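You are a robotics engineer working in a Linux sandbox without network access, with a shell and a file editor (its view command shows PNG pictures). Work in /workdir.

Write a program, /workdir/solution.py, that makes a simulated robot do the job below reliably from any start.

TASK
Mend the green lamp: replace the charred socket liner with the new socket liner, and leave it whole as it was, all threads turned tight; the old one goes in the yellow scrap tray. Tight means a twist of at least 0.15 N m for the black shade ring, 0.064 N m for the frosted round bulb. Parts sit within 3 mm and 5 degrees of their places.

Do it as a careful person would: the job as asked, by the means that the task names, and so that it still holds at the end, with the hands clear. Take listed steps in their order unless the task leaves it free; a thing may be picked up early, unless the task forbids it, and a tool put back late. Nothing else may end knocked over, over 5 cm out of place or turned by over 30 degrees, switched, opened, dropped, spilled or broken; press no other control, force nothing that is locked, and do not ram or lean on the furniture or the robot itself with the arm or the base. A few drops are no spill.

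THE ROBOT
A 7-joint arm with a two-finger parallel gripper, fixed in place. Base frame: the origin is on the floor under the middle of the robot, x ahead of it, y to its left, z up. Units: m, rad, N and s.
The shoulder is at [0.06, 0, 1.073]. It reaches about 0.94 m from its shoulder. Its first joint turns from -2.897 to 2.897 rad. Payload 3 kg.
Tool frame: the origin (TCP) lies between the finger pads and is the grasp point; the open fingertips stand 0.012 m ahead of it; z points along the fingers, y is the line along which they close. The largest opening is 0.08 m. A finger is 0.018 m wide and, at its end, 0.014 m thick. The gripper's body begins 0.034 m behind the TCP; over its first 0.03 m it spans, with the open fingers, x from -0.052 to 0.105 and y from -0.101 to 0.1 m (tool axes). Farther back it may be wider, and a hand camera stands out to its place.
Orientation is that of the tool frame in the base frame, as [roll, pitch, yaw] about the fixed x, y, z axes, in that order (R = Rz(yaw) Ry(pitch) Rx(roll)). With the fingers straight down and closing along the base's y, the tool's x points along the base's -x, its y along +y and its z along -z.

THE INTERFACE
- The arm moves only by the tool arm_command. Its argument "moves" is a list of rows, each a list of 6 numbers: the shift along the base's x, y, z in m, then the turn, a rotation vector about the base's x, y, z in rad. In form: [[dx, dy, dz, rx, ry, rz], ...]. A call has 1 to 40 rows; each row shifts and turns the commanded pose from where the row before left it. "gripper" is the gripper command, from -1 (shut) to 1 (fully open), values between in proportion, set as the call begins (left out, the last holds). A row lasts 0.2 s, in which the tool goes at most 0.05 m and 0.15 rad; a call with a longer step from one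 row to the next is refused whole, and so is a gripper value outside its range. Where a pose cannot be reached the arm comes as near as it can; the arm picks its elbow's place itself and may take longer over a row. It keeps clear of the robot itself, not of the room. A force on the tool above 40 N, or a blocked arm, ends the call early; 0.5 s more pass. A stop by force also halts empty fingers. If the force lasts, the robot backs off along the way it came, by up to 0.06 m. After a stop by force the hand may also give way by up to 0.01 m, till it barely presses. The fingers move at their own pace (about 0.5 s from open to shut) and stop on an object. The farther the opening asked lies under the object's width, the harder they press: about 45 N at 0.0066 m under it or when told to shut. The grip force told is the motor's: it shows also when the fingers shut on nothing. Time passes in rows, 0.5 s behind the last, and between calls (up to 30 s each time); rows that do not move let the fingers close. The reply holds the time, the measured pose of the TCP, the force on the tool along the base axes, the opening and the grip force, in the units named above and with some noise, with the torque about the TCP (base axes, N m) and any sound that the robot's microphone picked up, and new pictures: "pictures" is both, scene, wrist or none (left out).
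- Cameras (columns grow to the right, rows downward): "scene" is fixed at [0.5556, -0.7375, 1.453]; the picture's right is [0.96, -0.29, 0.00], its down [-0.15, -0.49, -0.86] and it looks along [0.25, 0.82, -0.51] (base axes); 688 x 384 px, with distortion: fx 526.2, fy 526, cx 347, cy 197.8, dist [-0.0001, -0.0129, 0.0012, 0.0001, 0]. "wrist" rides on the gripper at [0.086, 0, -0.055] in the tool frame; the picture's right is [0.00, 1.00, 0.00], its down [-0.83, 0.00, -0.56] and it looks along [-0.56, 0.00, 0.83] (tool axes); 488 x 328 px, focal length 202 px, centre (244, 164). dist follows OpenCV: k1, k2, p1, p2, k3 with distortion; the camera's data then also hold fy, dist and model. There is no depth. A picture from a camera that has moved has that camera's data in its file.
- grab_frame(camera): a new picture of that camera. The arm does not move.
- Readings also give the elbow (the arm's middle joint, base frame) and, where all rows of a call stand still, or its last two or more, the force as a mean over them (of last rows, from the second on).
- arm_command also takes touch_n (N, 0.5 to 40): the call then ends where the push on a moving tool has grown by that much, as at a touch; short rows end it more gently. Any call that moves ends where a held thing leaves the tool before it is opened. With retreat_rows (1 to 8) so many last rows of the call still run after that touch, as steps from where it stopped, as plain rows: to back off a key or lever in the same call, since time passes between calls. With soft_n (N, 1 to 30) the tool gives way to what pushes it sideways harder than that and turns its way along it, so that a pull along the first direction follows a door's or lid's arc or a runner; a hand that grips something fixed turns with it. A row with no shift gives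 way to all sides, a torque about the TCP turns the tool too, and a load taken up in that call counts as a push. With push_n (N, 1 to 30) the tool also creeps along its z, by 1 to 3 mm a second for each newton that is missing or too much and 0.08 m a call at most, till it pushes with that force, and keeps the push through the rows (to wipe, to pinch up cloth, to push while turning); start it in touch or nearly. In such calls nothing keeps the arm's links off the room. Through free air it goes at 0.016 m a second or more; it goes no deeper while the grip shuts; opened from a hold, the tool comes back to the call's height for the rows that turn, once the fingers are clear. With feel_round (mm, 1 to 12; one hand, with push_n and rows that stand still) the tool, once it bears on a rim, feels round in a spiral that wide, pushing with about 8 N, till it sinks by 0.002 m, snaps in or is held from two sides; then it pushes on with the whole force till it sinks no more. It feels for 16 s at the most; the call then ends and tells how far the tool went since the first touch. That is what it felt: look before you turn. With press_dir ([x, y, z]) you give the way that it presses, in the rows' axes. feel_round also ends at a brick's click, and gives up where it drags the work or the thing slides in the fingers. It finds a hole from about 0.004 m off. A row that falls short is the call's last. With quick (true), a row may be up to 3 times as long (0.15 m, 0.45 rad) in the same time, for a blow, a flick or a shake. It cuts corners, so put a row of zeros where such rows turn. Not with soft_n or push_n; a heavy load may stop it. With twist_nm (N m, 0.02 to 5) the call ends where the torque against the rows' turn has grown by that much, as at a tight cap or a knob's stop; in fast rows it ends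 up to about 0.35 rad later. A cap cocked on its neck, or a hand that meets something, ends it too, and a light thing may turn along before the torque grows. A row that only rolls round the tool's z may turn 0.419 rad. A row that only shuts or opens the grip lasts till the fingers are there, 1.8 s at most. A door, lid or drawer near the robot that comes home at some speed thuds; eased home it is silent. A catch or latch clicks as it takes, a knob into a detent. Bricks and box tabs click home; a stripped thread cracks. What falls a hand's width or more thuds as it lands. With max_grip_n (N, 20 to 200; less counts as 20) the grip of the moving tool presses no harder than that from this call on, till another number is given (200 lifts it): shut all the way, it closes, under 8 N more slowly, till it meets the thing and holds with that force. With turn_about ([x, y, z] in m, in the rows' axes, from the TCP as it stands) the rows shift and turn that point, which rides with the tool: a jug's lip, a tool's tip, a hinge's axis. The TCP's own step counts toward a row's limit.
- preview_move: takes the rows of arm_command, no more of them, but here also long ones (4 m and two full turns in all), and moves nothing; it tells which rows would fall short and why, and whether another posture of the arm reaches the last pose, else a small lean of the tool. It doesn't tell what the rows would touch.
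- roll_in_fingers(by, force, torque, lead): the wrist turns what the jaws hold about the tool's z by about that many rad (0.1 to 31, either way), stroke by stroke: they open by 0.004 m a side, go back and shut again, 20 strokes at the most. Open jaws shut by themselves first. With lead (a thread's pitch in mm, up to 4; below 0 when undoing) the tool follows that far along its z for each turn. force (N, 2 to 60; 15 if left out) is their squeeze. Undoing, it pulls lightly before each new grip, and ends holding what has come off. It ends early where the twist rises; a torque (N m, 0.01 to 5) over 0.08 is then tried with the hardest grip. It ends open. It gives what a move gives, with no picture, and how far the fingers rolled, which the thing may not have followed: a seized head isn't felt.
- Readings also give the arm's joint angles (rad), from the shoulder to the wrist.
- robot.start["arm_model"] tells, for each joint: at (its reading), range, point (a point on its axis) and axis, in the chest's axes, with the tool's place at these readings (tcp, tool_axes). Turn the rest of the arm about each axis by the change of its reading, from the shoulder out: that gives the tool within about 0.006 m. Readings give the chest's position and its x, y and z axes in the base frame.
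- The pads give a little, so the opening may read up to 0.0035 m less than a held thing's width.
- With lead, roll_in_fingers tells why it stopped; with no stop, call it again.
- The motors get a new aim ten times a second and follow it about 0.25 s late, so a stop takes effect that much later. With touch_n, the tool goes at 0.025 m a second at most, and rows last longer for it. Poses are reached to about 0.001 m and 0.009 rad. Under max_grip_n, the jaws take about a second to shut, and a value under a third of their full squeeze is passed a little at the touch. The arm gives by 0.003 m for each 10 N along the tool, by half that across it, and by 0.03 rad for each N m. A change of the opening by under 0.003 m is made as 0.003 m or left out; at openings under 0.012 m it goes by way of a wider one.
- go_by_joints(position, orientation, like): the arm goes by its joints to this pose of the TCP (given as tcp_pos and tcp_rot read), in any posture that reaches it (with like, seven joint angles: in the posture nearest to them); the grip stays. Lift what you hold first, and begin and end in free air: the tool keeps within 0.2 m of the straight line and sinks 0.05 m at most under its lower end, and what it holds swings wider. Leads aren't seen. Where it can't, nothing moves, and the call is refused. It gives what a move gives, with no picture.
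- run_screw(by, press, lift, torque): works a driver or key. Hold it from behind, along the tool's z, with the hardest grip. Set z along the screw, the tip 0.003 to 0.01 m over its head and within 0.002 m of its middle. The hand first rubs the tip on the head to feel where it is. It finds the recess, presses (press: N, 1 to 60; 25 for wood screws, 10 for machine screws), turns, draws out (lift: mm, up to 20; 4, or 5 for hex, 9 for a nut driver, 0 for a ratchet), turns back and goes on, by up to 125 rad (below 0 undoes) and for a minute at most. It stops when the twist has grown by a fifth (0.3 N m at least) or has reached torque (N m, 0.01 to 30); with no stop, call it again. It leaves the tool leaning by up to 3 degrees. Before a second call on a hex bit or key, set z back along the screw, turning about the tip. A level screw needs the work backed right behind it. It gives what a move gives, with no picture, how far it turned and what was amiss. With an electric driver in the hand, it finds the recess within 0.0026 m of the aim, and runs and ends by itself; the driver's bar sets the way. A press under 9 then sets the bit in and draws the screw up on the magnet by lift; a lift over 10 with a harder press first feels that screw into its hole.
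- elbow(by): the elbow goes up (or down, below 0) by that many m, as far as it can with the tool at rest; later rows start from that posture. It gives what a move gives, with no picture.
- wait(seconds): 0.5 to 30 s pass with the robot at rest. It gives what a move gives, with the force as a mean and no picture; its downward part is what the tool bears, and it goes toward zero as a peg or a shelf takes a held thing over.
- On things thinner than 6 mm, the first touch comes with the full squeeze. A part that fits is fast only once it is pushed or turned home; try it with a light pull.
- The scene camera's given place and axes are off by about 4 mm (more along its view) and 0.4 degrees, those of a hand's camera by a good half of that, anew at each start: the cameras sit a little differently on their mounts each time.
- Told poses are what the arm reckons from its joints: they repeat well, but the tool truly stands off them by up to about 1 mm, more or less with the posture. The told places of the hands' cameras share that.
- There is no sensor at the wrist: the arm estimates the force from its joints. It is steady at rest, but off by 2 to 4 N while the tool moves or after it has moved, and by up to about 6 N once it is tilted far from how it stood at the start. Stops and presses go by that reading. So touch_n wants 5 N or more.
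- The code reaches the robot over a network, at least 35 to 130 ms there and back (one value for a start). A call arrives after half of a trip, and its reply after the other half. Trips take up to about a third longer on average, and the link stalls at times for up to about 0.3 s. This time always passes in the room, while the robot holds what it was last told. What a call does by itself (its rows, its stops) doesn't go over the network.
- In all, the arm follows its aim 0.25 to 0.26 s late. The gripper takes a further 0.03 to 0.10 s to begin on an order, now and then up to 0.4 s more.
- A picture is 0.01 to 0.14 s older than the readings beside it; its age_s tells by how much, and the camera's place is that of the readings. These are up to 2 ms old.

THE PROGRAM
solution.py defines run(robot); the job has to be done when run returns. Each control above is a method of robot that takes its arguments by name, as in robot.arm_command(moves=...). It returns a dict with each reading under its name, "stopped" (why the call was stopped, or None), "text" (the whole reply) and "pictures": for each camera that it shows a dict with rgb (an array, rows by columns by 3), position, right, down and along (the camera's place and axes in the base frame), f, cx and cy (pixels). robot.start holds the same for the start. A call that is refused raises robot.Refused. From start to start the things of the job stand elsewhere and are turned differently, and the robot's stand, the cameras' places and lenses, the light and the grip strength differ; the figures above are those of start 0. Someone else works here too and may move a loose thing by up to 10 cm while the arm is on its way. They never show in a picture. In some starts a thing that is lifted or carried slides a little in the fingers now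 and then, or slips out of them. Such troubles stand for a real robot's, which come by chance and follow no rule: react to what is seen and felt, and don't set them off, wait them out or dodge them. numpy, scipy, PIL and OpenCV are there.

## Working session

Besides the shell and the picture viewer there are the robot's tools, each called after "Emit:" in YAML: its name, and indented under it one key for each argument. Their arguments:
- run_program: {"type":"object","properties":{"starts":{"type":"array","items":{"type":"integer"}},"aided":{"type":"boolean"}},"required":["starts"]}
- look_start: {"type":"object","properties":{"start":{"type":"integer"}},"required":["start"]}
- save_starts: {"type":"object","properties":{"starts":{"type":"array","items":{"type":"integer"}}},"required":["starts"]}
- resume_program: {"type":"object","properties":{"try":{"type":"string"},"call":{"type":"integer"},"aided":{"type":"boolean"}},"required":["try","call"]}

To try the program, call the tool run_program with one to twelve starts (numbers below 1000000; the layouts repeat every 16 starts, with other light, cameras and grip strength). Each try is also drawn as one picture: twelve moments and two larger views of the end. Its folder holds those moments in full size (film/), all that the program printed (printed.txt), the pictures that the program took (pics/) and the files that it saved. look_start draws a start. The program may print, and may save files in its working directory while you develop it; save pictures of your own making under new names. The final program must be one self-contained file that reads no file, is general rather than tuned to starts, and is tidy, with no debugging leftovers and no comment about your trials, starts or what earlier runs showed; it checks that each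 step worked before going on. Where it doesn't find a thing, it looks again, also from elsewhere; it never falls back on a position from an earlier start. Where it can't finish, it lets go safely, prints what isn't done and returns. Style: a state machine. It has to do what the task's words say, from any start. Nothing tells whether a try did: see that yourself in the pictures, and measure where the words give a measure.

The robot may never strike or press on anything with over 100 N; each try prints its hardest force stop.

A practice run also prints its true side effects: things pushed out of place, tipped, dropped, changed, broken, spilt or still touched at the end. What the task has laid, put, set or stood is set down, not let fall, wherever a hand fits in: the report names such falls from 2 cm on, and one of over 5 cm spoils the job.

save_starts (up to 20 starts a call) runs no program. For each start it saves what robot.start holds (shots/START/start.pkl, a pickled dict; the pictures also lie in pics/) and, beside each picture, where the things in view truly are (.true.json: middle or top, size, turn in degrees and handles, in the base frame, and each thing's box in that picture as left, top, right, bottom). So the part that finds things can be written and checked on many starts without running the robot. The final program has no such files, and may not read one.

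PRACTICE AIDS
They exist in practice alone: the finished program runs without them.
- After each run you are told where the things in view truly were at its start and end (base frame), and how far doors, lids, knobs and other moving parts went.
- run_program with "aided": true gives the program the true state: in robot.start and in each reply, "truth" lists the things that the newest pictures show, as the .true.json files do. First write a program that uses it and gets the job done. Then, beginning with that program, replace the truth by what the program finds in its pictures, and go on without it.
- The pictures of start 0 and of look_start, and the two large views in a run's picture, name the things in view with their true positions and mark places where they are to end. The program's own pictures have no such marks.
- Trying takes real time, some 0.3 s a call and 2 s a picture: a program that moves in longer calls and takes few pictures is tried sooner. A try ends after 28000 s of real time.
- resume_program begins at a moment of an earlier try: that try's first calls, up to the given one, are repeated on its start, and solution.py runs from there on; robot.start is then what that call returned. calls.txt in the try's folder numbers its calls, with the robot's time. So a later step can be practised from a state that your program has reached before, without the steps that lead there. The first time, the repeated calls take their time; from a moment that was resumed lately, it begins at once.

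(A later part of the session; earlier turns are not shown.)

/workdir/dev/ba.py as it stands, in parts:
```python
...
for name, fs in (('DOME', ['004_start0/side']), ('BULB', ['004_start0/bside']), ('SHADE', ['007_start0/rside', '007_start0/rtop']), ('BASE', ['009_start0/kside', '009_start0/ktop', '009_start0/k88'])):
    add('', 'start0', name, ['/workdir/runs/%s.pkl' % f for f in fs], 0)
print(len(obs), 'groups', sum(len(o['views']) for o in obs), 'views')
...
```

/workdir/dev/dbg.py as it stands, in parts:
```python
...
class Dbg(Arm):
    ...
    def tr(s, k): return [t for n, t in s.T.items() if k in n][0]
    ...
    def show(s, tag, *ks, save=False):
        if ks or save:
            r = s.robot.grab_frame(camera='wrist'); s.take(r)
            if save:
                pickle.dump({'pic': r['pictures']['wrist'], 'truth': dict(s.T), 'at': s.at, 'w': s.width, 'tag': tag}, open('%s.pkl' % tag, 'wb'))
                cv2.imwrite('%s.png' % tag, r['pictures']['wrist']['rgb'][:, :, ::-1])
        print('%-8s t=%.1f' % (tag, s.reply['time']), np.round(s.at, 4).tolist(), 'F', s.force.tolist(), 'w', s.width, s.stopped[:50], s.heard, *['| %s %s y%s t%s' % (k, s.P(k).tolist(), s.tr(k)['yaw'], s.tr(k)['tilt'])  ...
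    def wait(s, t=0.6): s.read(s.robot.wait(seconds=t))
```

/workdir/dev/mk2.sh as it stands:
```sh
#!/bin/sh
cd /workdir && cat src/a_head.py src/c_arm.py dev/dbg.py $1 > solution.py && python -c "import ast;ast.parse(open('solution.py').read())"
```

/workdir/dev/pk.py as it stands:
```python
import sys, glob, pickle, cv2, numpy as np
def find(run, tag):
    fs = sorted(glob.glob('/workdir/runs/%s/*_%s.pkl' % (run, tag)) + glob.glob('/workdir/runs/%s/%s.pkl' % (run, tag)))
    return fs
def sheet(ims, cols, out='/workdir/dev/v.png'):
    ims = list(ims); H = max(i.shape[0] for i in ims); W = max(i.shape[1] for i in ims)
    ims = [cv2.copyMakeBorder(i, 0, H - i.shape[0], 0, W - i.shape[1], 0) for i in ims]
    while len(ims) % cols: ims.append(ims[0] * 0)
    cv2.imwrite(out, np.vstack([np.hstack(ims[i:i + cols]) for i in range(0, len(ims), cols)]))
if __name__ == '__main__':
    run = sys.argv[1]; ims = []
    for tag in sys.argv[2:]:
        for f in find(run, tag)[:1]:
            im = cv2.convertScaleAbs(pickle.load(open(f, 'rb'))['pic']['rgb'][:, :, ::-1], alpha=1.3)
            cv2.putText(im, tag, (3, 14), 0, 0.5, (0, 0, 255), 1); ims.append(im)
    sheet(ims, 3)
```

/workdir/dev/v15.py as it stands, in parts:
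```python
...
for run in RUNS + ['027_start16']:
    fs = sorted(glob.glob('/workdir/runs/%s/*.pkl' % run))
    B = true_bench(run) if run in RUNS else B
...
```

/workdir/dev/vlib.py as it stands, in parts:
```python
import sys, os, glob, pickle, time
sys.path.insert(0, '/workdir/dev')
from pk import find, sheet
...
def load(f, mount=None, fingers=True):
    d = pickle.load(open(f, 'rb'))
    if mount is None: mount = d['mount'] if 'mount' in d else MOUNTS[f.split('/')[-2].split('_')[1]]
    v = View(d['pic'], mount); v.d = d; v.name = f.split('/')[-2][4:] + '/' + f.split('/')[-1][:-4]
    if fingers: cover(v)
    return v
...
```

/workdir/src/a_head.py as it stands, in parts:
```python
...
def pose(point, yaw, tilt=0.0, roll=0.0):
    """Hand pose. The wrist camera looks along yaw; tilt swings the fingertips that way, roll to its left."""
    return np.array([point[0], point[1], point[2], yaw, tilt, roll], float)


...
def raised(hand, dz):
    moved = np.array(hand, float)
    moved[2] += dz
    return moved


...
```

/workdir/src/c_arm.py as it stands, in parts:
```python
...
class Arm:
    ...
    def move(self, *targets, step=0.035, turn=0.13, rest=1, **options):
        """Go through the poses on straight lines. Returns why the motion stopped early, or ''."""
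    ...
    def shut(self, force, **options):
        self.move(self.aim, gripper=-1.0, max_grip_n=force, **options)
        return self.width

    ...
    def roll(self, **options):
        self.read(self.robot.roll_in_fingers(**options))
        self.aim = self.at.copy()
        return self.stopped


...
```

Emit:
resume_program:
  try: "039_start34"
  call: 98
  aided: true

```text
start 34: the program ran to its end; ended at 248 s after 40 calls; force stops 0; side effects: lp bulb is still touched; picture: runs/040_start34/film.png
truly, at the start (base frame, m): new socket liner middle [0.566, 0.47, 0.768], turned -62.0 degrees; green enamel shade middle [0.636, 0.368, 0.831], turned -45.0 degrees; opal lamp dome middle [0.636, 0.368, 0.886], turned -45.0 degrees; yellow scrap tray top [0.784, 0.206, 0.755], turned 45.0 degrees
truly, at the end (base frame, m): new socket liner middle [0.566, 0.47, 0.768], turned -62.0 degrees; green enamel shade middle [0.636, 0.368, 0.831], turned -45.0 degrees; opal lamp dome middle [0.683, 0.511, 0.798], turned -45.0 degrees; brass socket shell middle [0.636, 0.368, 0.825], turned -45.0 degrees; black shade ring middle [0.636, 0.368, 0.827], turned -45.0 degrees; frosted round bulb middle [0.637, 0.368, 0.873], turned -10.0 degrees; charred socket liner middle [0.637, 0.368, 0.822], turned -45.0 degrees; yellow scrap tray top [0.784, 0.206, 0.755], turned 45.0 degrees; green lamp base middle [0.636, 0.368, 0.795], turned -45.0 degrees; lamp repair board middle [0.682, 0.428, 0.754], turned -45.0 degrees; brown lamp plug middle [0.781, 0.353, 0.758], turned 45.0 degrees; brown lamp cord middle [0.826, 0.336, 0.754]; yellow scrap tray middle [0.784, 0.206, 0.762], turned -45.0 degrees
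   | bulb [0.637, 0.367, 0.868] y-90.0 t1 | base [0.636, 0.368, 0.795] y-45.0 t0
      M [0.1, 0.12, 0.14]
ccw3     t=233.1 [0.6369, 0.3681, 0.8848, 2.2396, -0.0, 0.0036] F [0.5, 1.2, 0.1] w 0.0438   | bulb [0.637, 0.368, 0.868] y-87.0 t1 | base [0.636, 0.368, 0.795] y-45.0 t0
      M [0.02, 0.38, 0.02]
ccw4     t=234.5 [0.6369, 0.3682, 0.8848, 2.2886, -0.0, 0.0036] F [0.4, 1.0, 0.7] w 0.0438   | bulb [0.637, 0.368, 0.868] y-84.0 t1 | base [0.636, 0.368, 0.795] y-45.0 t0
      M [0.09, 0.19, 0.07]
ccw5     t=235.8 [0.6367, 0.3685, 0.8847, 2.3436, -0.0, 0.0016] F [0.8, 0.3, 2.4] w 0.0438   | bulb [0.637, 0.368, 0.868] y-81.0 t1 | base [0.636, 0.368, 0.795] y-45.0 t0
      M [0.14, 0.06, 0.06]
ccw6     t=237.2 [0.6368, 0.3686, 0.8849, 2.3906, -0.0, 0.0036] F [0.6, 0.6, 0.7] w 0.0438   | bulb [0.637, 0.368, 0.868] y-78.0 t1 | base [0.636, 0.368, 0.795] y-45.0 t0
      M [0.06, -0.07, -0.01]
ccw7     t=238.5 [0.637, 0.3683, 0.8849, 2.4386, -0.0, 0.0036] F [0.7, 0.4, 0.9] w 0.0438   | bulb [0.637, 0.368, 0.868] y-76.0 t1 | base [0.636, 0.368, 0.795] y-45.0 t0
      M [0.11, -0.01, 0.07]
ccw8     t=239.8 [0.637, 0.3683, 0.8849, 2.4886, -0.002, 0.0036] F [-0.3, 0.9, 0.2] w 0.0438   | bulb [0.637, 0.368, 0.868] y-73.0 t1 | base [0.636, 0.368, 0.795] y-45.0 t0
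      M [0.05, -0.03, 0.08]
ccw1.0   t=241.4 [0.6366, 0.3681, 0.885, 3.0926, -0.002, 0.0006] F [-1.1, 0.8, 0.7] w 0.0438   | bulb [0.637, 0.368, 0.868] y-38.0 t1 | base [0.636, 0.368, 0.795] y-45.0 t0
      M [0.09, 0.03, -0.06]
ccw1.5   t=242.9 [0.6367, 0.3681, 0.885, 3.5896, -0.0, 0.0016] F [-1.0, 0.0, 1.4] w 0.0438   | bulb [0.637, 0.368, 0.868] y-10.0 t1 | base [0.636, 0.368, 0.795] y-45.0 t0
      M [0.17, -0.11, 0.17]
up1      t=244.2 [0.6367, 0.3682, 0.8856, 3.5896, -0.0, 0.0016] F [-1.0, -0.1, 0.5] w 0.0438   | bulb [0.637, 0.368, 0.869] y-10.0 t1 | base [0.636, 0.368, 0.795] y-45.0 t0
      M [0.13, -0.14, 0.12]
up2      t=245.6 [0.6367, 0.3679, 0.8865, 3.5896, -0.0, 0.0036] F [-0.6, 0.5, 0.4] w 0.0438   | bulb [0.637, 0.368, 0.87] y-10.0 t1 | base [0.636, 0.368, 0.795] y-45.0 t0
      M [0.08, -0.19, 0.07]
up3      t=246.9 [0.6367, 0.3679, 0.8873, 3.5896, -0.0, 0.0036] F [-0.3, 0.7, 0.0] w 0.0438   | bulb [0.637, 0.368, 0.871] y-10.0 t1 | base [0.636, 0.368, 0.795] y-45.0 t0
      M [0.04, -0.22, -0.04]
up5      t=248.3 [0.6367, 0.3679, 0.8892, 3.5896, -0.0, 0.0036] F [0.0, 1.4, 0.4] w 0.0438   | bulb [0.637, 0.368, 0.873] y-10.0 t1 | base [0.636, 0.368, 0.795] y-45.0 t0
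      M [0.01, -0.21, -0.1]
```

```bash
cd /workdir; cat runs/040_start34/printed.txt | cut -c1-200 | head -24; grep -n "BULB_OUT" -A22 runs/039_start33/log.txt | cut -c1-230 | head -60;  grep -n "BULB_OUT" -A22 runs/039_start35/log.txt | cut -c1-230 | head -60
```

```text
start    t=222.0 [0.6371, 0.3685, 0.885, 2.0966, 0.002, -0.0046] F [-0.2, 0.8, 1.1] w 0.0623   | bulb [0.636, 0.368, 0.868] y-95.0 t0 | base [0.636, 0.368, 0.795] y-45.0 t0
      M [-0.1, 0.0, 0.06]
shut     t=223.7 [0.6362, 0.368, 0.8843, 2.0966, 0.002, -0.0036] F [-2.6, -0.2, 1.6] w 0.0438   | bulb [0.636, 0.368, 0.868] y-95.0 t0 | base [0.636, 0.368, 0.795] y-45.0 t0
      M [0.0, 0.05, 0.0]
up1      t=225.1 [0.6363, 0.368, 0.8843, 2.0966, 0.002, -0.0036] F [-2.5, 0.3, 1.0] w 0.0438   | bulb [0.636, 0.368, 0.868] y-95.0 t0 | base [0.636, 0.368, 0.795] y-45.0 t0
      M [0.0, 0.05, 0.01]
up2      t=226.4 [0.6371, 0.3683, 0.887, 2.0966, 0.004, -0.0036] F [-1.6, 0.9, 0.0] w 0.0438   | bulb [0.637, 0.368, 0.87] y-95.0 t0 | base [0.636, 0.368, 0.795] y-45.0 t0
      M [-0.11, 0.05, -0.04]
up3      t=227.8 [0.6371, 0.368, 0.8876, 2.0966, 0.002, -0.0036] F [1.1, 1.2, -0.2] w 0.0438   | bulb [0.637, 0.368, 0.871] y-95.0 t0 | base [0.636, 0.368, 0.795] y-45.0 t0
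      M [-0.13, 0.2, -0.07]
back     t=229.1 [0.6368, 0.368, 0.8847, 2.0966, 0.002, -0.0036] F [-0.4, 1.8, 2.8] w 0.0438   | bulb [0.637, 0.367, 0.868] y-95.0 t0 | base [0.636, 0.368, 0.795] y-45.0 t0
      M [-0.19, 0.06, 0.07]
ccw1     t=230.4 [0.637, 0.3679, 0.8848, 2.1436, -0.0, 0.0036] F [0.7, 2.2, 0.6] w 0.0438   | bulb [0.637, 0.367, 0.868] y-93.0 t1 | base [0.636, 0.368, 0.795] y-45.0 t0
      M [-0.08, 0.16, 0.09]
ccw2     t=231.8 [0.6369, 0.368, 0.8848, 2.1906, -0.0, 0.0036] F [-0.3, 0.1, -0.1] w 0.0438   | bulb [0.637, 0.367, 0.868] y-90.0 t1 | base [0.636, 0.368, 0.795] y-45.0 t0
      M [0.1, 0.12, 0.14]
ccw3     t=233.1 [0.6369, 0.3681, 0.8848, 2.2396, -0.0, 0.0036] F [0.5, 1.2, 0.1] w 0.0438   | bulb [0.637, 0.368, 0.868] y-87.0 t1 | base [0.636, 0.368, 0.795] y-45.0 t0
      M [0.02, 0.38, 0.02]
ccw4     t=234.5 [0.6369, 0.3682, 0.8848, 2.2886, -0.0, 0.0036] F [0.4, 1.0, 0.7] w 0.0438   | bulb [0.637, 0.368, 0.868] y-84.0 t1 | base [0.636, 0.368, 0.795] y-45.0 t0
      M [0.09, 0.19, 0.07]
ccw5     t=235.8 [0.6367, 0.3685, 0.8847, 2.3436, -0.0, 0.0016] F [0.8, 0.3, 2.4] w 0.0438   | bulb [0.637, 0.368, 0.868] y-81.0 t1 | base [0.636, 0.368, 0.795] y-45.0 t0
      M [0.14, 0.06, 0.06]
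ccw6     t=237.2 [0.6368, 0.3686, 0.8849, 2.3906, -0.0, 0.0036] F [0.6, 0.6, 0.7] w 0.0438   | bulb [0.637, 0.368, 0.868] y-78.0 t1 | base [0.636, 0.368, 0.795] y-45.0 t0
      M [0.06, -0.07, -0.01]
44:  121 BULB_OUT #85
45-  125   look 16 #87 [0.602, 0.332, 0.93, 2.093, 0.003, 0.001] w 0.0624
46-  125     review bulb | err base [0.0, 1.1, -1.0] bulb [0.0, 1.1, -1.0]
47-  125       match bulb 0.97 [-0.  -0.2 -3.5] lean 0.000
48-  195       #90 roll [0.6007, 0.3326, 0.883] 1.219 w 0.0646 F [-1.0, -1.8, 0.3] Mz -0.07  fingers rolled: -14.835
49-  213       #91 roll [0.6008, 0.3337, 0.8891] 1.22 w 0.0429 F [-0.6, -1.0, -1.3] Mz -0.26 it has come off its thread and is still held fingers rolled: -3.142
50-  218 DROP bulb_out dz 42 off [0.1 0.1] moved [ 0. -1. -5.] tilt 0 #98
51-  231 DROP bulb_out dz 35 off [-0.2 -0.1] moved [-2. -1.  0.] tilt 0 #107
52-  243 DROP bulb_out dz 23 off [0.8 0.2] moved [-2. -1.  0.] tilt 0 #116
53-  255 DROP bulb_out dz 41 off [0.8 0.7] moved [-2. -2.  0.] tilt 0 #125
54-  258   SETBACK emulated slip
55-  259       #127 wait [0.5971, 0.3302, 0.9743] 1.218 w 0.0 F [-0.1, -0.7, 0.2] Mz 0.05 
56-  262   look 17 #130 [0.596, 0.331, 1.029, 4.36, 0.005, -0.006] w 0.0122
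57-  262   SEARCH bulb [0.597 0.33  0.921]
58-  262       match bulb 0.98 [-5.8 -3.5  4.1] lean 0.000
59-  267   look 18 #132 [0.617, 0.365, 1.041, 2.283, 0.007, 0.004] w 0.0122
60-  267       match bulb 0.37 [-2.8 -1.   8.6] lean 0.000
61-  270   look 19 #134 [0.49, 0.492, 1.04, 2.285, 0.005, 0.004] w 0.0122
62-  270       match bulb 0.00 [0. 0. 0.] lean 0.000
63-  274   look 20 #136 [0.419, 0.421, 1.04, 0.787, 0.007, 0.002] w 0.0122
64-  274       match bulb 0.95 [-4.4 -4.8  2.4] lean 0.001
65-  278   look 21 #138 [0.547, 0.294, 1.04, 0.789, 0.005, 0.002] w 0.0122
66-  278       match bulb 0.89 [-4.9 -3.7  0.8] lean 0.000
--
72:  285 BULB_OUT #142
73-  288   look 24 #144 [0.6, 0.334, 0.945, 2.1, 0.002, 0.004] w 0.0621
74-  288       match shade 0.89 [-5.8 -4.6  0. ] lean 0.003
75-  288     review bulb | err base [0.2, 0.5, -1.0] bulb [0.2, 0.5, 6.9]
76-  288       match bulb 0.95 [-0.  -0.2  3.8] lean 0.001
77-  290   look 25 #146 [0.594, 0.329, 0.938, 2.1, 0.002, 0.002] w 0.0621
78-  290     review bulb | err base [0.1, 0.7, -1.0] bulb [0.1, 0.7, -0.1]
79-  290       match bulb 0.97 [-0.2 -0.2  3.5] lean 0.002
80-  310       #149 roll [0.5945, 0.3277, 0.8882] 1.218 w 0.0426 F [-1.1, -0.5, -0.5] Mz -0.15 it has come off its thread and is still held fingers rolled: -2.286
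81-  312   look 26 #151 [0.594, 0.328, 0.944, 4.36, -0.002, 0.002] w 0.0426 grip [ 1.   0.3 54. ] [-0.     0.004 -1.   ]
82-  312     review None | err base [0.1, -0.3, -1.0] bulb [0.6, 0.1, -1.2]
83-  318   look 27 #153 [0.664, 0.236, 0.859, 2.227, 0.002, -0.006] w 0.0426 grip [-0.1 -0.1 54. ] [ 0.008  0.001 -1.   ]
84-  318     review bulb block | err base [0.1, -0.3, -1.0] bulb [-1.2, 1.5, -0.9]
85-  323       #155 arm_ [0.6638, 0.2352, 0.8035] -0.915 w 0.0426 F [-0.2, -0.7, 2.7] Mz 0.16 stopped in row 13: the force on the tool changed by as much as w
86-  324       #156 arm_ [0.6638, 0.2352, 0.8035] -0.915 w 0.0426 F [-0.5, -0.1, 1.9] Mz -0.01 stopped in row 2: the force on the tool changed by as much as wa
87-  326   look 28 #159 [0.664, 0.236, 0.858, 2.227, 0.002, -0.004] w 0.0618
88-  326     review bulb | err base [0.1, -0.3, -1.0] bulb [-0.4, 0.7, -0.7]
89-  326 SHADE_OFF #159
90-  330   look 29 #161 [0.596, 0.33, 0.889, 0.922, 0.005, -0.002] w 0.0618
91-  330     review shade | err base [-0.5, 0.4, -1.0] shade [-0.5, 0.4, -1.0]
92-  336       #164 arm_ [0.5952, 0.3295, 0.833] -2.231 w 0.0586 F [-1.0, -1.7, -0.5] Mz 0.05 stopped in row 13: the force on the tool changed by as much as w
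93-  338       #165 arm_ [0.595, 0.3292, 0.8326] -2.23 w 0.0582 F [-2.3, -0.8, 1.2] Mz 0.09 stopped in row 3: the force on the tool changed by as much as wa
94-  340       #167 arm_ [0.5941, 0.3292, 0.8331] -2.228 w 0.048 F [-0.4, -1.1, -0.6] Mz -0.1  heard: pop
34:  103 BULB_OUT #75
35-  107   look 14 #77 [0.53, 0.334, 0.931, 2.093, 0.002, -0.002] w 0.0616
36-  107     review bulb | err base [-1.0, 1.1, -0.8] bulb [-1.0, 1.1, -0.8]
37-  107       match bulb 0.88 [ 0.8 -0.8 -2.9] lean 0.000
38-  178       #80 roll [0.5293, 0.3334, 0.8839] 1.398 w 0.0646 F [-1.0, -0.8, -1.9] Mz 0.0  fingers rolled: -15.01
39-  196       #81 roll [0.5288, 0.333, 0.8898] 1.396 w 0.0428 F [-1.5, -0.7, -0.9] Mz 0.06 it has come off its thread and is still held fingers rolled: -3.142
40-  201 DROP bulb_out dz 55 off [-0.3 -0.5] moved [ 0.  0. -5.] tilt 0 #88
41-  214 DROP bulb_out dz 47 off [0.1 0.6] moved [-2. -2.  0.] tilt 0 #97
42-  226 DROP bulb_out dz 48 off [-0.4  0.4] moved [-3. -1.  0.] tilt 0 #106
43-  238 DROP bulb_out dz 32 off [0.5 0.4] moved [-1. -1.  0.] tilt 0 #115
44-  241   SETBACK emulated slip
45-  242       #117 wait [0.5233, 0.3302, 0.9757] 1.398 w 0.0 F [-0.8, -1.3, -0.1] Mz 0.24 
46-  245   look 15 #120 [0.524, 0.33, 1.031, 4.539, 0.005, 0.007] w 0.012
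47-  245   SEARCH bulb [0.524 0.33  0.922]
48-  245       match bulb 0.88 [-5.6 -3.6  6. ] lean 0.000
49-  251   look 16 #122 [0.545, 0.364, 1.04, 2.29, -0.0, -0.001] w 0.012
50-  251       match bulb 0.25 [ 0.5  0.2 12.3] lean 0.000
51-  254   look 17 #124 [0.673, 0.237, 1.04, 2.292, 0.002, -0.001] w 0.012
52-  254       match bulb 0.45 [-0.5 -4.3 -0.1] lean 0.001
53-  258   look 18 #126 [0.603, 0.166, 1.04, 0.791, 0.005, -0.002] w 0.012
54-  258       match bulb 0.28 [-2.1 -1.1  1. ] lean 0.000
55-  261   look 19 #128 [0.474, 0.294, 1.04, 0.793, 0.003, -0.004] w 0.012
56-  261       match bulb 0.80 [-5.2 -3.8  0.8] lean 0.000
--
61:  268 BULB_OUT #132
62-  275   look 22 #134 [0.53, 0.332, 0.934, 2.095, -0.002, 0.002] w 0.0619
63-  275       match shade 0.64 [-6.5 -4.4  0.7] lean 0.006
64-  275     review bulb | err base [-1.4, 0.8, -0.8] bulb [-1.4, 0.8, -4.6]
65-  275       match bulb 0.79 [ 0.8 -0.7  4.7] lean 0.000
66-  276   look 23 #136 [0.523, 0.328, 0.939, 2.095, -0.002, -0.0] w 0.0619
67-  276     review bulb | err base [-1.0, 1.0, -0.8] bulb [-1.0, 1.0, 0.8]
68-  276       match bulb 0.75 [ 0.7 -0.8  4.7] lean 0.001
69-  330       #139 roll [0.526, 0.3261, 0.8919] 1.389 w 0.0426 F [0.3, -0.1, -2.1] Mz 0.19 it has come off its thread and is still held heard: thud fingers rolled: -5.271
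70-  331   look 24 #141 [0.526, 0.326, 0.947, 4.531, -0.005, 0.001] w 0.0428 grip [-1.1  0.  57. ] [ 0.007  0.005 -1.   ]
71-  331       match new liner 0.02 [  7.2 -12.   -0.1] lean 0.002
72-  331   SEARCH new liner [0.505 0.43  0.75 ]
73-  338   look 25 #143 [0.546, 0.365, 1.04, 2.295, 0.002, 0.002] w 0.0428 grip [-0.   0.2 55.3] [ 0.016 -0.001 -1.   ]
74-  341   look 26 #145 [0.674, 0.237, 1.04, 2.29, -0.002, -0.001] w 0.0428 grip [-0.2 -0.1 55.3] [ 0.016 -0.001 -1.   ]
75-  346   look 27 #147 [0.603, 0.166, 1.04, 0.798, -0.004, -0.0] w 0.0428 grip [-1.5  0.2 56.5] [ 0.023  0.002 -1.   ]
76-  349   look 28 #149 [0.474, 0.294, 1.04, 0.794, -0.002, -0.002] w 0.0428 grip [-1.6 -0.2 56.2] [ 0.025  0.002 -1.   ]
77-  353   look 29 #151 [0.346, 0.42, 1.041, 0.794, -0.002, -0.002] w 0.0428 grip [-1.8 -0.2 56.6] [ 0.027  0.001 -1.   ]
78-  357   look 30 #153 [0.418, 0.491, 1.04, 2.288, -0.002, 0.002] w 0.0428 grip [-0.9 -0.1 54.8] [ 0.022  0.001 -1.   ]
79-  361   look 31 #155 [0.418, 0.49, 1.041, -0.7, -0.002, 0.0] w 0.0428 grip [-0.2  0.4 55.9] [ 0.018  0.002 -1.   ]
80-  364   look 32 #157 [0.546, 0.364, 1.04, -0.709, -0.004, 0.001] w 0.0428 grip [-0.9  0.3 55.9] [ 0.022  0.001 -1.   ]
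81-  369   look 33 #160 [0.673, 0.239, 1.04, -0.709, 0.005, 0.004] w 0.0428 grip [-1.2  0.4 55.7] [ 0.023 -0.004 -1.   ]
82-  369   SETBACK the new liner is nowhere to be seen
83-  371       #161 wait [0.6731, 0.2388, 1.0402] 2.433 w 0.0428 F [-0.6, -0.3, -0.8] Mz 0.04 
```

```bash
cd /workdir; cat > dev/e28.py <<'EOF'
def run(robot):
    a = Dbg(robot); a.wait()
    def sh(tag): a.show(tag, 'bulb', 'base'); print('      M', a.reply['moment'])
    sh('start')
    for k in range(5):
        a.roll(by=-0.7, force=25, lead=-2.8); print(a.reply['text'][-300:].replace('\n', ' | ')); sh('roll')
EOF
sh dev/mk2.sh dev/e28.py
```

```text
(no output)
```

Emit:
resume_program:
  try: "039_start34"
  call: 98
  aided: true

```text
start 34: the program ran to its end; ended at 283 s after 12 calls; force stops 0; side effects: none; picture: runs/041_start34/film.png
truly, at the start (base frame, m): new socket liner middle [0.566, 0.47, 0.768], turned -62.0 degrees; green enamel shade middle [0.636, 0.368, 0.831], turned -45.0 degrees; opal lamp dome middle [0.636, 0.368, 0.886], turned -45.0 degrees; yellow scrap tray top [0.784, 0.206, 0.755], turned 45.0 degrees
truly, at the end (base frame, m): new socket liner middle [0.566, 0.47, 0.768], turned -62.0 degrees; green enamel shade middle [0.637, 0.367, 0.831], turned -10.0 degrees; opal lamp dome middle [0.683, 0.511, 0.798], turned -45.0 degrees; brass socket shell middle [0.637, 0.367, 0.825], turned -10.0 degrees; black shade ring middle [0.637, 0.367, 0.827], turned -10.0 degrees; frosted round bulb middle [0.637, 0.367, 0.868], turned 62.0 degrees; charred socket liner middle [0.637, 0.367, 0.822], turned -10.0 degrees; yellow scrap tray top [0.784, 0.206, 0.755], turned 45.0 degrees; green lamp base middle [0.637,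 0.367, 0.795], turned -10.0 degrees; lamp repair board middle [0.682, 0.428, 0.754], turned -45.0 degrees; brown lamp plug middle [0.747, 0.356, 0.758], turned 69.0 degrees; brown lamp cord middle [0.804, 0.384, 0.754]; yellow scrap tray middle [0.784, 0.206, 0.762], turned -45.0 degrees
gles: [0.072, 0.723, 0.593, 1.644, -0.48, 0.923, -1.936] | elbow: [0.3159, 0.0639, 1.265] | chest position: [-0.0, -0.0001, 1.0729] | chest axes: [[1.0, 0.0, 0.0], [0.0, 1.0, 0.0], [0.0, 0.0, 1.0]] | fingers rolled: -0.698 | strokes: 2
roll     t=235.6 [0.636, 0.3673, 0.8851, 2.7796, 0.002, -0.0016] F [0.4, 1.2, 0.6] w 0.0661   | bulb [0.637, 0.367, 0.868] y-71.0 t0 | base [0.637, 0.367, 0.795] y-23.0 t0
      M [-0.02, 0.09, -0.01]
ment: [0.14, -0.09, -0.05] | gripper_width: 0.0658 | gripper_force: 0.0 | joint angles: [-0.014, 0.764, 0.705, 1.639, -0.579, 0.96, -2.564] | elbow: [0.3251, 0.05, 1.258] | chest position: [-0.0, -0.0001, 1.0729] | chest axes: [[1.0, 0.0, 0.0], [0.0, 1.0, 0.0], [0.0, 0.0, 1.0]] | fingers rolled: -0.698 | strokes: 2
roll     t=249.9 [0.6356, 0.3667, 0.8862, 3.4606, -0.0, 0.0016] F [0.9, -0.1, -0.2] w 0.0658   | bulb [0.637, 0.367, 0.868] y-57.0 t0 | base [0.637, 0.367, 0.795] y-10.0 t0
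      M [0.14, -0.09, -0.05]
ment: [0.07, 0.03, -0.1] | gripper_width: 0.0647 | gripper_force: 0.1 | joint angles: [-0.089, 0.815, 0.81, 1.634, -0.684, 0.995, -3.206] | elbow: [0.333, 0.0351, 1.2481] | chest position: [-0.0, -0.0001, 1.0729] | chest axes: [[1.0, 0.0, 0.0], [0.0, 1.0, 0.0], [0.0, 0.0, 1.0]] | fingers rolled: -0.698 | strokes: 1
roll     t=256.1 [0.6356, 0.3665, 0.8862, 4.1576, -0.0, 0.0056] F [-0.1, 0.6, 1.7] w 0.0647   | bulb [0.637, 0.368, 0.868] y-17.0 t0 | base [0.637, 0.367, 0.795] y-10.0 t0
      M [0.07, 0.03, -0.1]
ent: [0.06, 0.17, 0.17] | gripper_width: 0.0653 | gripper_force: 0.0 | joint angles: [-0.056, 0.789, 0.763, 1.637, -0.644, 0.979, -2.974] | elbow: [0.3289, 0.0418, 1.253] | chest position: [-0.0, -0.0001, 1.0729] | chest axes: [[1.0, 0.0, 0.0], [0.0, 1.0, 0.0], [0.0, 0.0, 1.0]] | fingers rolled: -0.698 | strokes: 1
roll     t=269.3 [0.6355, 0.3662, 0.8866, 3.9056, 0.0, 0.0086] F [2.3, 1.1, 0.5] w 0.0653   | bulb [0.637, 0.367, 0.868] y23.0 t0 | base [0.637, 0.367, 0.795] y-10.0 t0
      M [0.06, 0.17, 0.17]
ment: [-0.11, 0.19, 0.1] | gripper_width: 0.0655 | gripper_force: 0.0 | joint angles: [-0.042, 0.782, 0.745, 1.634, -0.627, 0.981, -2.902] | elbow: [0.3281, 0.045, 1.254] | chest position: [-0.0, -0.0001, 1.0729] | chest axes: [[1.0, 0.0, 0.0], [0.0, 1.0, 0.0], [0.0, 0.0, 1.0]] | fingers rolled: -0.698 | strokes: 1
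roll     t=282.7 [0.6363, 0.3653, 0.8871, 3.8236, 0.003, 0.0106] F [0.2, 1.1, 1.5] w 0.0655   | bulb [0.637, 0.367, 0.868] y62.0 t0 | base [0.637, 0.367, 0.795] y-10.0 t0
      M [-0.11, 0.19, 0.1]
```

```bash
cd /workdir; cat runs/041_start34/printed.txt | cut -c1-330 | head -24
```

```text
start    t=222.0 [0.6371, 0.3685, 0.885, 2.0966, 0.002, -0.0046] F [-0.2, 0.7, 1.1] w 0.0623   | bulb [0.636, 0.368, 0.868] y-95.0 t0 | base [0.636, 0.368, 0.795] y-45.0 t0
      M [-0.09, -0.01, 0.04]
ent: [-0.02, 0.09, -0.01] | gripper_width: 0.0661 | gripper_force: 0.2 | joint angles: [0.072, 0.723, 0.593, 1.644, -0.48, 0.923, -1.936] | elbow: [0.3159, 0.0639, 1.265] | chest position: [-0.0, -0.0001, 1.0729] | chest axes: [[1.0, 0.0, 0.0], [0.0, 1.0, 0.0], [0.0, 0.0, 1.0]] | fingers rolled: -0.698 | strokes: 2
roll     t=235.6 [0.636, 0.3673, 0.8851, 2.7796, 0.002, -0.0016] F [0.4, 1.2, 0.6] w 0.0661   | bulb [0.637, 0.367, 0.868] y-71.0 t0 | base [0.637, 0.367, 0.795] y-23.0 t0
      M [-0.02, 0.09, -0.01]
ment: [0.14, -0.09, -0.05] | gripper_width: 0.0658 | gripper_force: 0.0 | joint angles: [-0.014, 0.764, 0.705, 1.639, -0.579, 0.96, -2.564] | elbow: [0.3251, 0.05, 1.258] | chest position: [-0.0, -0.0001, 1.0729] | chest axes: [[1.0, 0.0, 0.0], [0.0, 1.0, 0.0], [0.0, 0.0, 1.0]] | fingers rolled: -0.698 | strokes: 2
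roll     t=249.9 [0.6356, 0.3667, 0.8862, 3.4606, -0.0, 0.0016] F [0.9, -0.1, -0.2] w 0.0658   | bulb [0.637, 0.367, 0.868] y-57.0 t0 | base [0.637, 0.367, 0.795] y-10.0 t0
      M [0.14, -0.09, -0.05]
ment: [0.07, 0.03, -0.1] | gripper_width: 0.0647 | gripper_force: 0.1 | joint angles: [-0.089, 0.815, 0.81, 1.634, -0.684, 0.995, -3.206] | elbow: [0.333, 0.0351, 1.2481] | chest position: [-0.0, -0.0001, 1.0729] | chest axes: [[1.0, 0.0, 0.0], [0.0, 1.0, 0.0], [0.0, 0.0, 1.0]] | fingers rolled: -0.698 | strokes: 1
roll     t=256.1 [0.6356, 0.3665, 0.8862, 4.1576, -0.0, 0.0056] F [-0.1, 0.6, 1.7] w 0.0647   | bulb [0.637, 0.368, 0.868] y-17.0 t0 | base [0.637, 0.367, 0.795] y-10.0 t0
      M [0.07, 0.03, -0.1]
ent: [0.06, 0.17, 0.17] | gripper_width: 0.0653 | gripper_force: 0.0 | joint angles: [-0.056, 0.789, 0.763, 1.637, -0.644, 0.979, -2.974] | elbow: [0.3289, 0.0418, 1.253] | chest position: [-0.0, -0.0001, 1.0729] | chest axes: [[1.0, 0.0, 0.0], [0.0, 1.0, 0.0], [0.0, 0.0, 1.0]] | fingers rolled: -0.698 | strokes: 1
roll     t=269.3 [0.6355, 0.3662, 0.8866, 3.9056, 0.0, 0.0086] F [2.3, 1.1, 0.5] w 0.0653   | bulb [0.637, 0.367, 0.868] y23.0 t0 | base [0.637, 0.367, 0.795] y-10.0 t0
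      M [0.06, 0.17, 0.17]
ment: [-0.11, 0.19, 0.1] | gripper_width: 0.0655 | gripper_force: 0.0 | joint angles: [-0.042, 0.782, 0.745, 1.634, -0.627, 0.981, -2.902] | elbow: [0.3281, 0.045, 1.254] | chest position: [-0.0, -0.0001, 1.0729] | chest axes: [[1.0, 0.0, 0.0], [0.0, 1.0, 0.0], [0.0, 0.0, 1.0]] | fingers rolled: -0.698 | strokes: 1
roll     t=282.7 [0.6363, 0.3653, 0.8871, 3.8236, 0.003, 0.0106] F [0.2, 1.1, 1.5] w 0.0655   | bulb [0.637, 0.367, 0.868] y62.0 t0 | base [0.637, 0.367, 0.795] y-10.0 t0
      M [-0.11, 0.19, 0.1]
```

```bash
cd /workdir; cat > dev/e28.py <<'EOF'
def run(robot):
    a = Dbg(robot); a.wait()
    def sh(tag): a.show(tag, 'bulb', 'base'); print('      M', a.reply['moment'], a.tr('bulb')['foot_top_z'])
    sh('start')
    a.shut(25); sh('shut')
    h = a.aim.copy()
    for k in range(1, 7):
        a.move(pose(h, h[3] + 0.03 * k), rest=2); sh('ccw%d' % k)
    a.move(pose(h, a.at[3] - 0.02), rest=2); sh('relax')
    h = a.aim.copy()
    for dz in (0.001, 0.0015, 0.002, 0.0025, 0.003, 0.005):
        a.move(raised(h, dz), rest=2); sh('up%.1f' % (dz * 1000))
EOF
sh dev/mk2.sh dev/e28.py
```

```text
(no output)
```

Emit:
resume_program:
  try: "039_start34"
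  call: 98
  aided: true

```text
start 34: the program ran to its end; ended at 241 s after 30 calls; force stops 0; side effects: lp bulb is still touched; picture: runs/042_start34/film.png
truly, at the start (base frame, m): new socket liner middle [0.566, 0.47, 0.768], turned -62.0 degrees; green enamel shade middle [0.636, 0.368, 0.831], turned -45.0 degrees; opal lamp dome middle [0.636, 0.368, 0.886], turned -45.0 degrees; yellow scrap tray top [0.784, 0.206, 0.755], turned 45.0 degrees
truly, at the end (base frame, m): new socket liner middle [0.567, 0.47, 0.768], turned -62.0 degrees; green enamel shade middle [0.637, 0.367, 0.831], turned -44.0 degrees; opal lamp dome middle [0.683, 0.511, 0.798], turned -45.0 degrees; brass socket shell middle [0.637, 0.367, 0.825], turned -44.0 degrees; black shade ring middle [0.637, 0.367, 0.827], turned -44.0 degrees; frosted round bulb middle [0.638, 0.367, 0.873], turned -93.0 degrees; charred socket liner middle [0.637, 0.367, 0.822], turned -44.0 degrees; yellow scrap tray top [0.784, 0.206, 0.755], turned 45.0 degrees; green lamp base middle [0.637, 0.367, 0.795], turned -44.0 degrees; lamp repair board middle [0.682, 0.428, 0.754], turned -45.0 degrees; brown lamp plug middle [0.781, 0.353, 0.758], turned 45.0 degrees; brown lamp cord middle [0.826, 0.336, 0.754]; yellow scrap tray middle [0.784, 0.206, 0.762], turned -45.0 degrees
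.0438   | bulb [0.637, 0.368, 0.868] y-92.0 t0 | base [0.636, 0.368, 0.795] y-45.0 t0
      M [-0.04, -0.27, -0.06] [0.83, 0.906]
ccw3     t=227.8 [0.6365, 0.3677, 0.8843, 2.1676, 0.005, 0.0006] F [0.1, 0.0, 1.2] w 0.0435   | bulb [0.637, 0.367, 0.868] y-92.0 t0 | base [0.637, 0.367, 0.795] y-44.0 t0
      M [0.08, 0.0, -0.36] [0.83, 0.906]
ccw4     t=229.1 [0.6365, 0.3678, 0.8843, 2.2006, -0.002, 0.0016] F [-1.8, -0.4, 0.9] w 0.0435   | bulb [0.637, 0.367, 0.868] y-91.0 t0 | base [0.637, 0.367, 0.795] y-44.0 t0
      M [-0.2, 0.01, -0.3] [0.83, 0.906]
ccw5     t=230.4 [0.6363, 0.368, 0.8843, 2.2306, -0.002, 0.0016] F [-4.2, 0.7, 0.7] w 0.0432   | bulb [0.637, 0.367, 0.868] y-91.0 t0 | base [0.637, 0.367, 0.795] y-44.0 t0
      M [-0.04, -0.03, -0.27] [0.83, 0.906]
ccw6     t=231.8 [0.6364, 0.3679, 0.8843, 2.2666, -0.003, 0.0026] F [-3.3, -0.4, 0.9] w 0.0432   | bulb [0.637, 0.367, 0.868] y-91.0 t0 | base [0.637, 0.367, 0.795] y-44.0 t0
      M [0.1, 0.09, -0.16] [0.83, 0.906]
relax    t=233.1 [0.6365, 0.3679, 0.8843, 2.2426, -0.004, 0.0016] F [-3.3, 0.4, 0.6] w 0.0432   | bulb [0.637, 0.367, 0.868] y-93.0 t0 | base [0.637, 0.367, 0.795] y-44.0 t0
      M [0.02, 0.3, 0.0] [0.83, 0.906]
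up1.0    t=234.5 [0.6365, 0.3679, 0.8843, 2.2426, -0.004, 0.0016] F [-2.9, 0.6, 0.6] w 0.0432   | bulb [0.637, 0.367, 0.868] y-93.0 t0 | base [0.637, 0.367, 0.795] y-44.0 t0
      M [-0.01, 0.28, 0.01] [0.83, 0.906]
up1.5    t=235.8 [0.6365, 0.3679, 0.8843, 2.2426, -0.004, 0.0016] F [-2.8, 0.8, 0.4] w 0.0432   | bulb [0.637, 0.367, 0.868] y-93.0 t0 | base [0.637, 0.367, 0.795] y-44.0 t0
      M [0.01, 0.23, 0.01] [0.83, 0.906]
up2.0    t=237.2 [0.637, 0.3681, 0.8869, 2.2396, -0.004, 0.0016] F [0.1, 0.5, -0.5] w 0.0432   | bulb [0.638, 0.367, 0.87] y-93.0 t0 | base [0.637, 0.367, 0.795] y-44.0 t0
      M [0.01, 0.15, -0.13] [0.833, 0.908]
up2.5    t=238.5 [0.6369, 0.3681, 0.8866, 2.2396, -0.004, 0.0016] F [0.2, 0.6, -0.5] w 0.0432   | bulb [0.638, 0.367, 0.87] y-93.0 t0 | base [0.637, 0.367, 0.795] y-44.0 t0
      M [0.0, 0.16, -0.13] [0.832, 0.908]
up3.0    t=239.8 [0.6369, 0.368, 0.8877, 2.2396, -0.004, 0.0016] F [-0.8, 1.0, -0.5] w 0.0432   | bulb [0.638, 0.367, 0.871] y-93.0 t0 | base [0.637, 0.367, 0.795] y-44.0 t0
      M [-0.02, 0.09, -0.13] [0.833, 0.909]
up5.0    t=241.2 [0.6368, 0.368, 0.8895, 2.2396, -0.004, 0.0016] F [0.6, 0.7, -0.3] w 0.0432   | bulb [0.638, 0.367, 0.873] y-93.0 t0 | base [0.637, 0.367, 0.795] y-44.0 t0
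      M [0.03, 0.16, -0.19] [0.835, 0.911]
```

```bash
cd /workdir; cat runs/042_start34/printed.txt | cut -c1-230 | head -44
```

```text
start    t=222.0 [0.6371, 0.3685, 0.885, 2.0966, 0.002, -0.0046] F [-0.2, 0.7, 1.1] w 0.0623   | bulb [0.636, 0.368, 0.868] y-95.0 t0 | base [0.636, 0.368, 0.795] y-45.0 t0
      M [-0.09, -0.01, 0.04] [0.83, 0.906]
shut     t=223.7 [0.6362, 0.368, 0.8843, 2.0966, 0.002, -0.0036] F [-2.6, -0.2, 1.7] w 0.0438   | bulb [0.636, 0.368, 0.868] y-95.0 t0 | base [0.636, 0.368, 0.795] y-45.0 t0
      M [-0.01, 0.05, 0.01] [0.83, 0.906]
ccw1     t=225.1 [0.6363, 0.368, 0.8844, 2.1206, -0.0, -0.0036] F [-2.7, 0.5, 1.5] w 0.0438   | bulb [0.636, 0.368, 0.868] y-94.0 t0 | base [0.636, 0.368, 0.795] y-45.0 t0
      M [-0.08, -0.13, -0.04] [0.83, 0.906]
ccw2     t=226.4 [0.6364, 0.368, 0.8844, 2.1486, 0.004, -0.0016] F [-4.5, 0.0, 1.0] w 0.0438   | bulb [0.637, 0.368, 0.868] y-92.0 t0 | base [0.636, 0.368, 0.795] y-45.0 t0
      M [-0.04, -0.27, -0.06] [0.83, 0.906]
ccw3     t=227.8 [0.6365, 0.3677, 0.8843, 2.1676, 0.005, 0.0006] F [0.1, 0.0, 1.2] w 0.0435   | bulb [0.637, 0.367, 0.868] y-92.0 t0 | base [0.637, 0.367, 0.795] y-44.0 t0
      M [0.08, 0.0, -0.36] [0.83, 0.906]
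ccw4     t=229.1 [0.6365, 0.3678, 0.8843, 2.2006, -0.002, 0.0016] F [-1.8, -0.4, 0.9] w 0.0435   | bulb [0.637, 0.367, 0.868] y-91.0 t0 | base [0.637, 0.367, 0.795] y-44.0 t0
      M [-0.2, 0.01, -0.3] [0.83, 0.906]
ccw5     t=230.4 [0.6363, 0.368, 0.8843, 2.2306, -0.002, 0.0016] F [-4.2, 0.7, 0.7] w 0.0432   | bulb [0.637, 0.367, 0.868] y-91.0 t0 | base [0.637, 0.367, 0.795] y-44.0 t0
      M [-0.04, -0.03, -0.27] [0.83, 0.906]
ccw6     t=231.8 [0.6364, 0.3679, 0.8843, 2.2666, -0.003, 0.0026] F [-3.3, -0.4, 0.9] w 0.0432   | bulb [0.637, 0.367, 0.868] y-91.0 t0 | base [0.637, 0.367, 0.795] y-44.0 t0
      M [0.1, 0.09, -0.16] [0.83, 0.906]
relax    t=233.1 [0.6365, 0.3679, 0.8843, 2.2426, -0.004, 0.0016] F [-3.3, 0.4, 0.6] w 0.0432   | bulb [0.637, 0.367, 0.868] y-93.0 t0 | base [0.637, 0.367, 0.795] y-44.0 t0
      M [0.02, 0.3, 0.0] [0.83, 0.906]
up1.0    t=234.5 [0.6365, 0.3679, 0.8843, 2.2426, -0.004, 0.0016] F [-2.9, 0.6, 0.6] w 0.0432   | bulb [0.637, 0.367, 0.868] y-93.0 t0 | base [0.637, 0.367, 0.795] y-44.0 t0
      M [-0.01, 0.28, 0.01] [0.83, 0.906]
up1.5    t=235.8 [0.6365, 0.3679, 0.8843, 2.2426, -0.004, 0.0016] F [-2.8, 0.8, 0.4] w 0.0432   | bulb [0.637, 0.367, 0.868] y-93.0 t0 | base [0.637, 0.367, 0.795] y-44.0 t0
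      M [0.01, 0.23, 0.01] [0.83, 0.906]
up2.0    t=237.2 [0.637, 0.3681, 0.8869, 2.2396, -0.004, 0.0016] F [0.1, 0.5, -0.5] w 0.0432   | bulb [0.638, 0.367, 0.87] y-93.0 t0 | base [0.637, 0.367, 0.795] y-44.0 t0
      M [0.01, 0.15, -0.13] [0.833, 0.908]
up2.5    t=238.5 [0.6369, 0.3681, 0.8866, 2.2396, -0.004, 0.0016] F [0.2, 0.6, -0.5] w 0.0432   | bulb [0.638, 0.367, 0.87] y-93.0 t0 | base [0.637, 0.367, 0.795] y-44.0 t0
      M [0.0, 0.16, -0.13] [0.832, 0.908]
up3.0    t=239.8 [0.6369, 0.368, 0.8877, 2.2396, -0.004, 0.0016] F [-0.8, 1.0, -0.5] w 0.0432   | bulb [0.638, 0.367, 0.871] y-93.0 t0 | base [0.637, 0.367, 0.795] y-44.0 t0
      M [-0.02, 0.09, -0.13] [0.833, 0.909]
up5.0    t=241.2 [0.6368, 0.368, 0.8895, 2.2396, -0.004, 0.0016] F [0.6, 0.7, -0.3] w 0.0432   | bulb [0.638, 0.367, 0.873] y-93.0 t0 | base [0.637, 0.367, 0.795] y-44.0 t0
      M [0.03, 0.16, -0.19] [0.835, 0.911]
```

```bash
cd /workdir; cat dev/v15.py; ls runs/039_start33 | grep -i liner; cat > /tmp/a.py <<'EOF'
import sys; sys.path.insert(0,'/workdir/dev')
from vlib import *
fs = ['039_start34/26_old_liner_out','039_start34/27_old_liner_out','039_start34/28_old_liner_out']
fs += [f[len('/workdir/runs/'):-4] for f in sorted(glob.glob('/workdir/runs/038_start40/*liner*.pkl'))][:9]
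ims=[]
for f in fs:
    v = load('/workdir/runs/%s.pkl'%f); im = cv2.convertScaleAbs(v.d['pic']['rgb'][:,:,::-1], alpha=1.2); cv2.putText(im, f, (3,14),0,0.5,(0,0,255),1); ims.append(im)
sheet(ims,3)
EOF
python /tmp/a.py
```

```text
from vlib import *
# does a bare core pass for a liner, and do real liners on the core pass?
for run in RUNS + ['027_start16']:
    fs = sorted(glob.glob('/workdir/runs/%s/*.pkl' % run))
    B = true_bench(run) if run in RUNS else B
    out = []
    for f in fs:
        v = load(f)
        if 'truth' not in v.d or not any('base' in n for n in v.d['truth']): continue
        try: sync(B, v)
        except Exception: continue
        if B.shade.seated or B.dome.seated or B.bulb.seated: continue
        for t in B.things: t.lost = t.place is None
        on = B.old.seated or B.new.seated
        part = B.old if B.old.seated else B.new
        if not on: B.new.lost = True
        p, s = B.match(part, v, B.seat(part, 0.004), 0.0, 0.012)
        out.append('%s%.2f' % ('+' if on else '-', s))
    print(run, *out)
35_old_liner_out.pkl
36_old_liner_out.pkl
37_old_liner_out.pkl
38_old_liner_out.pkl
39_old_liner_out.pkl
40_old_liner_out.pkl
41_old_liner_out.pkl
42_old_liner_out.pkl
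43_old_liner_out.pkl
44_old_liner_out.pkl
45_old_liner_out.pkl
46_old_liner_out.pkl
47_old_liner_out.pkl
48_old_liner_out.pkl
49_old_liner_out.pkl
50_old_liner_out.pkl
51_new_liner_in.pkl
52_new_liner_in.pkl
53_new_liner_in.pkl
54_new_liner_in.pkl
55_new_liner_in.pkl
56_new_liner_in.pkl
```

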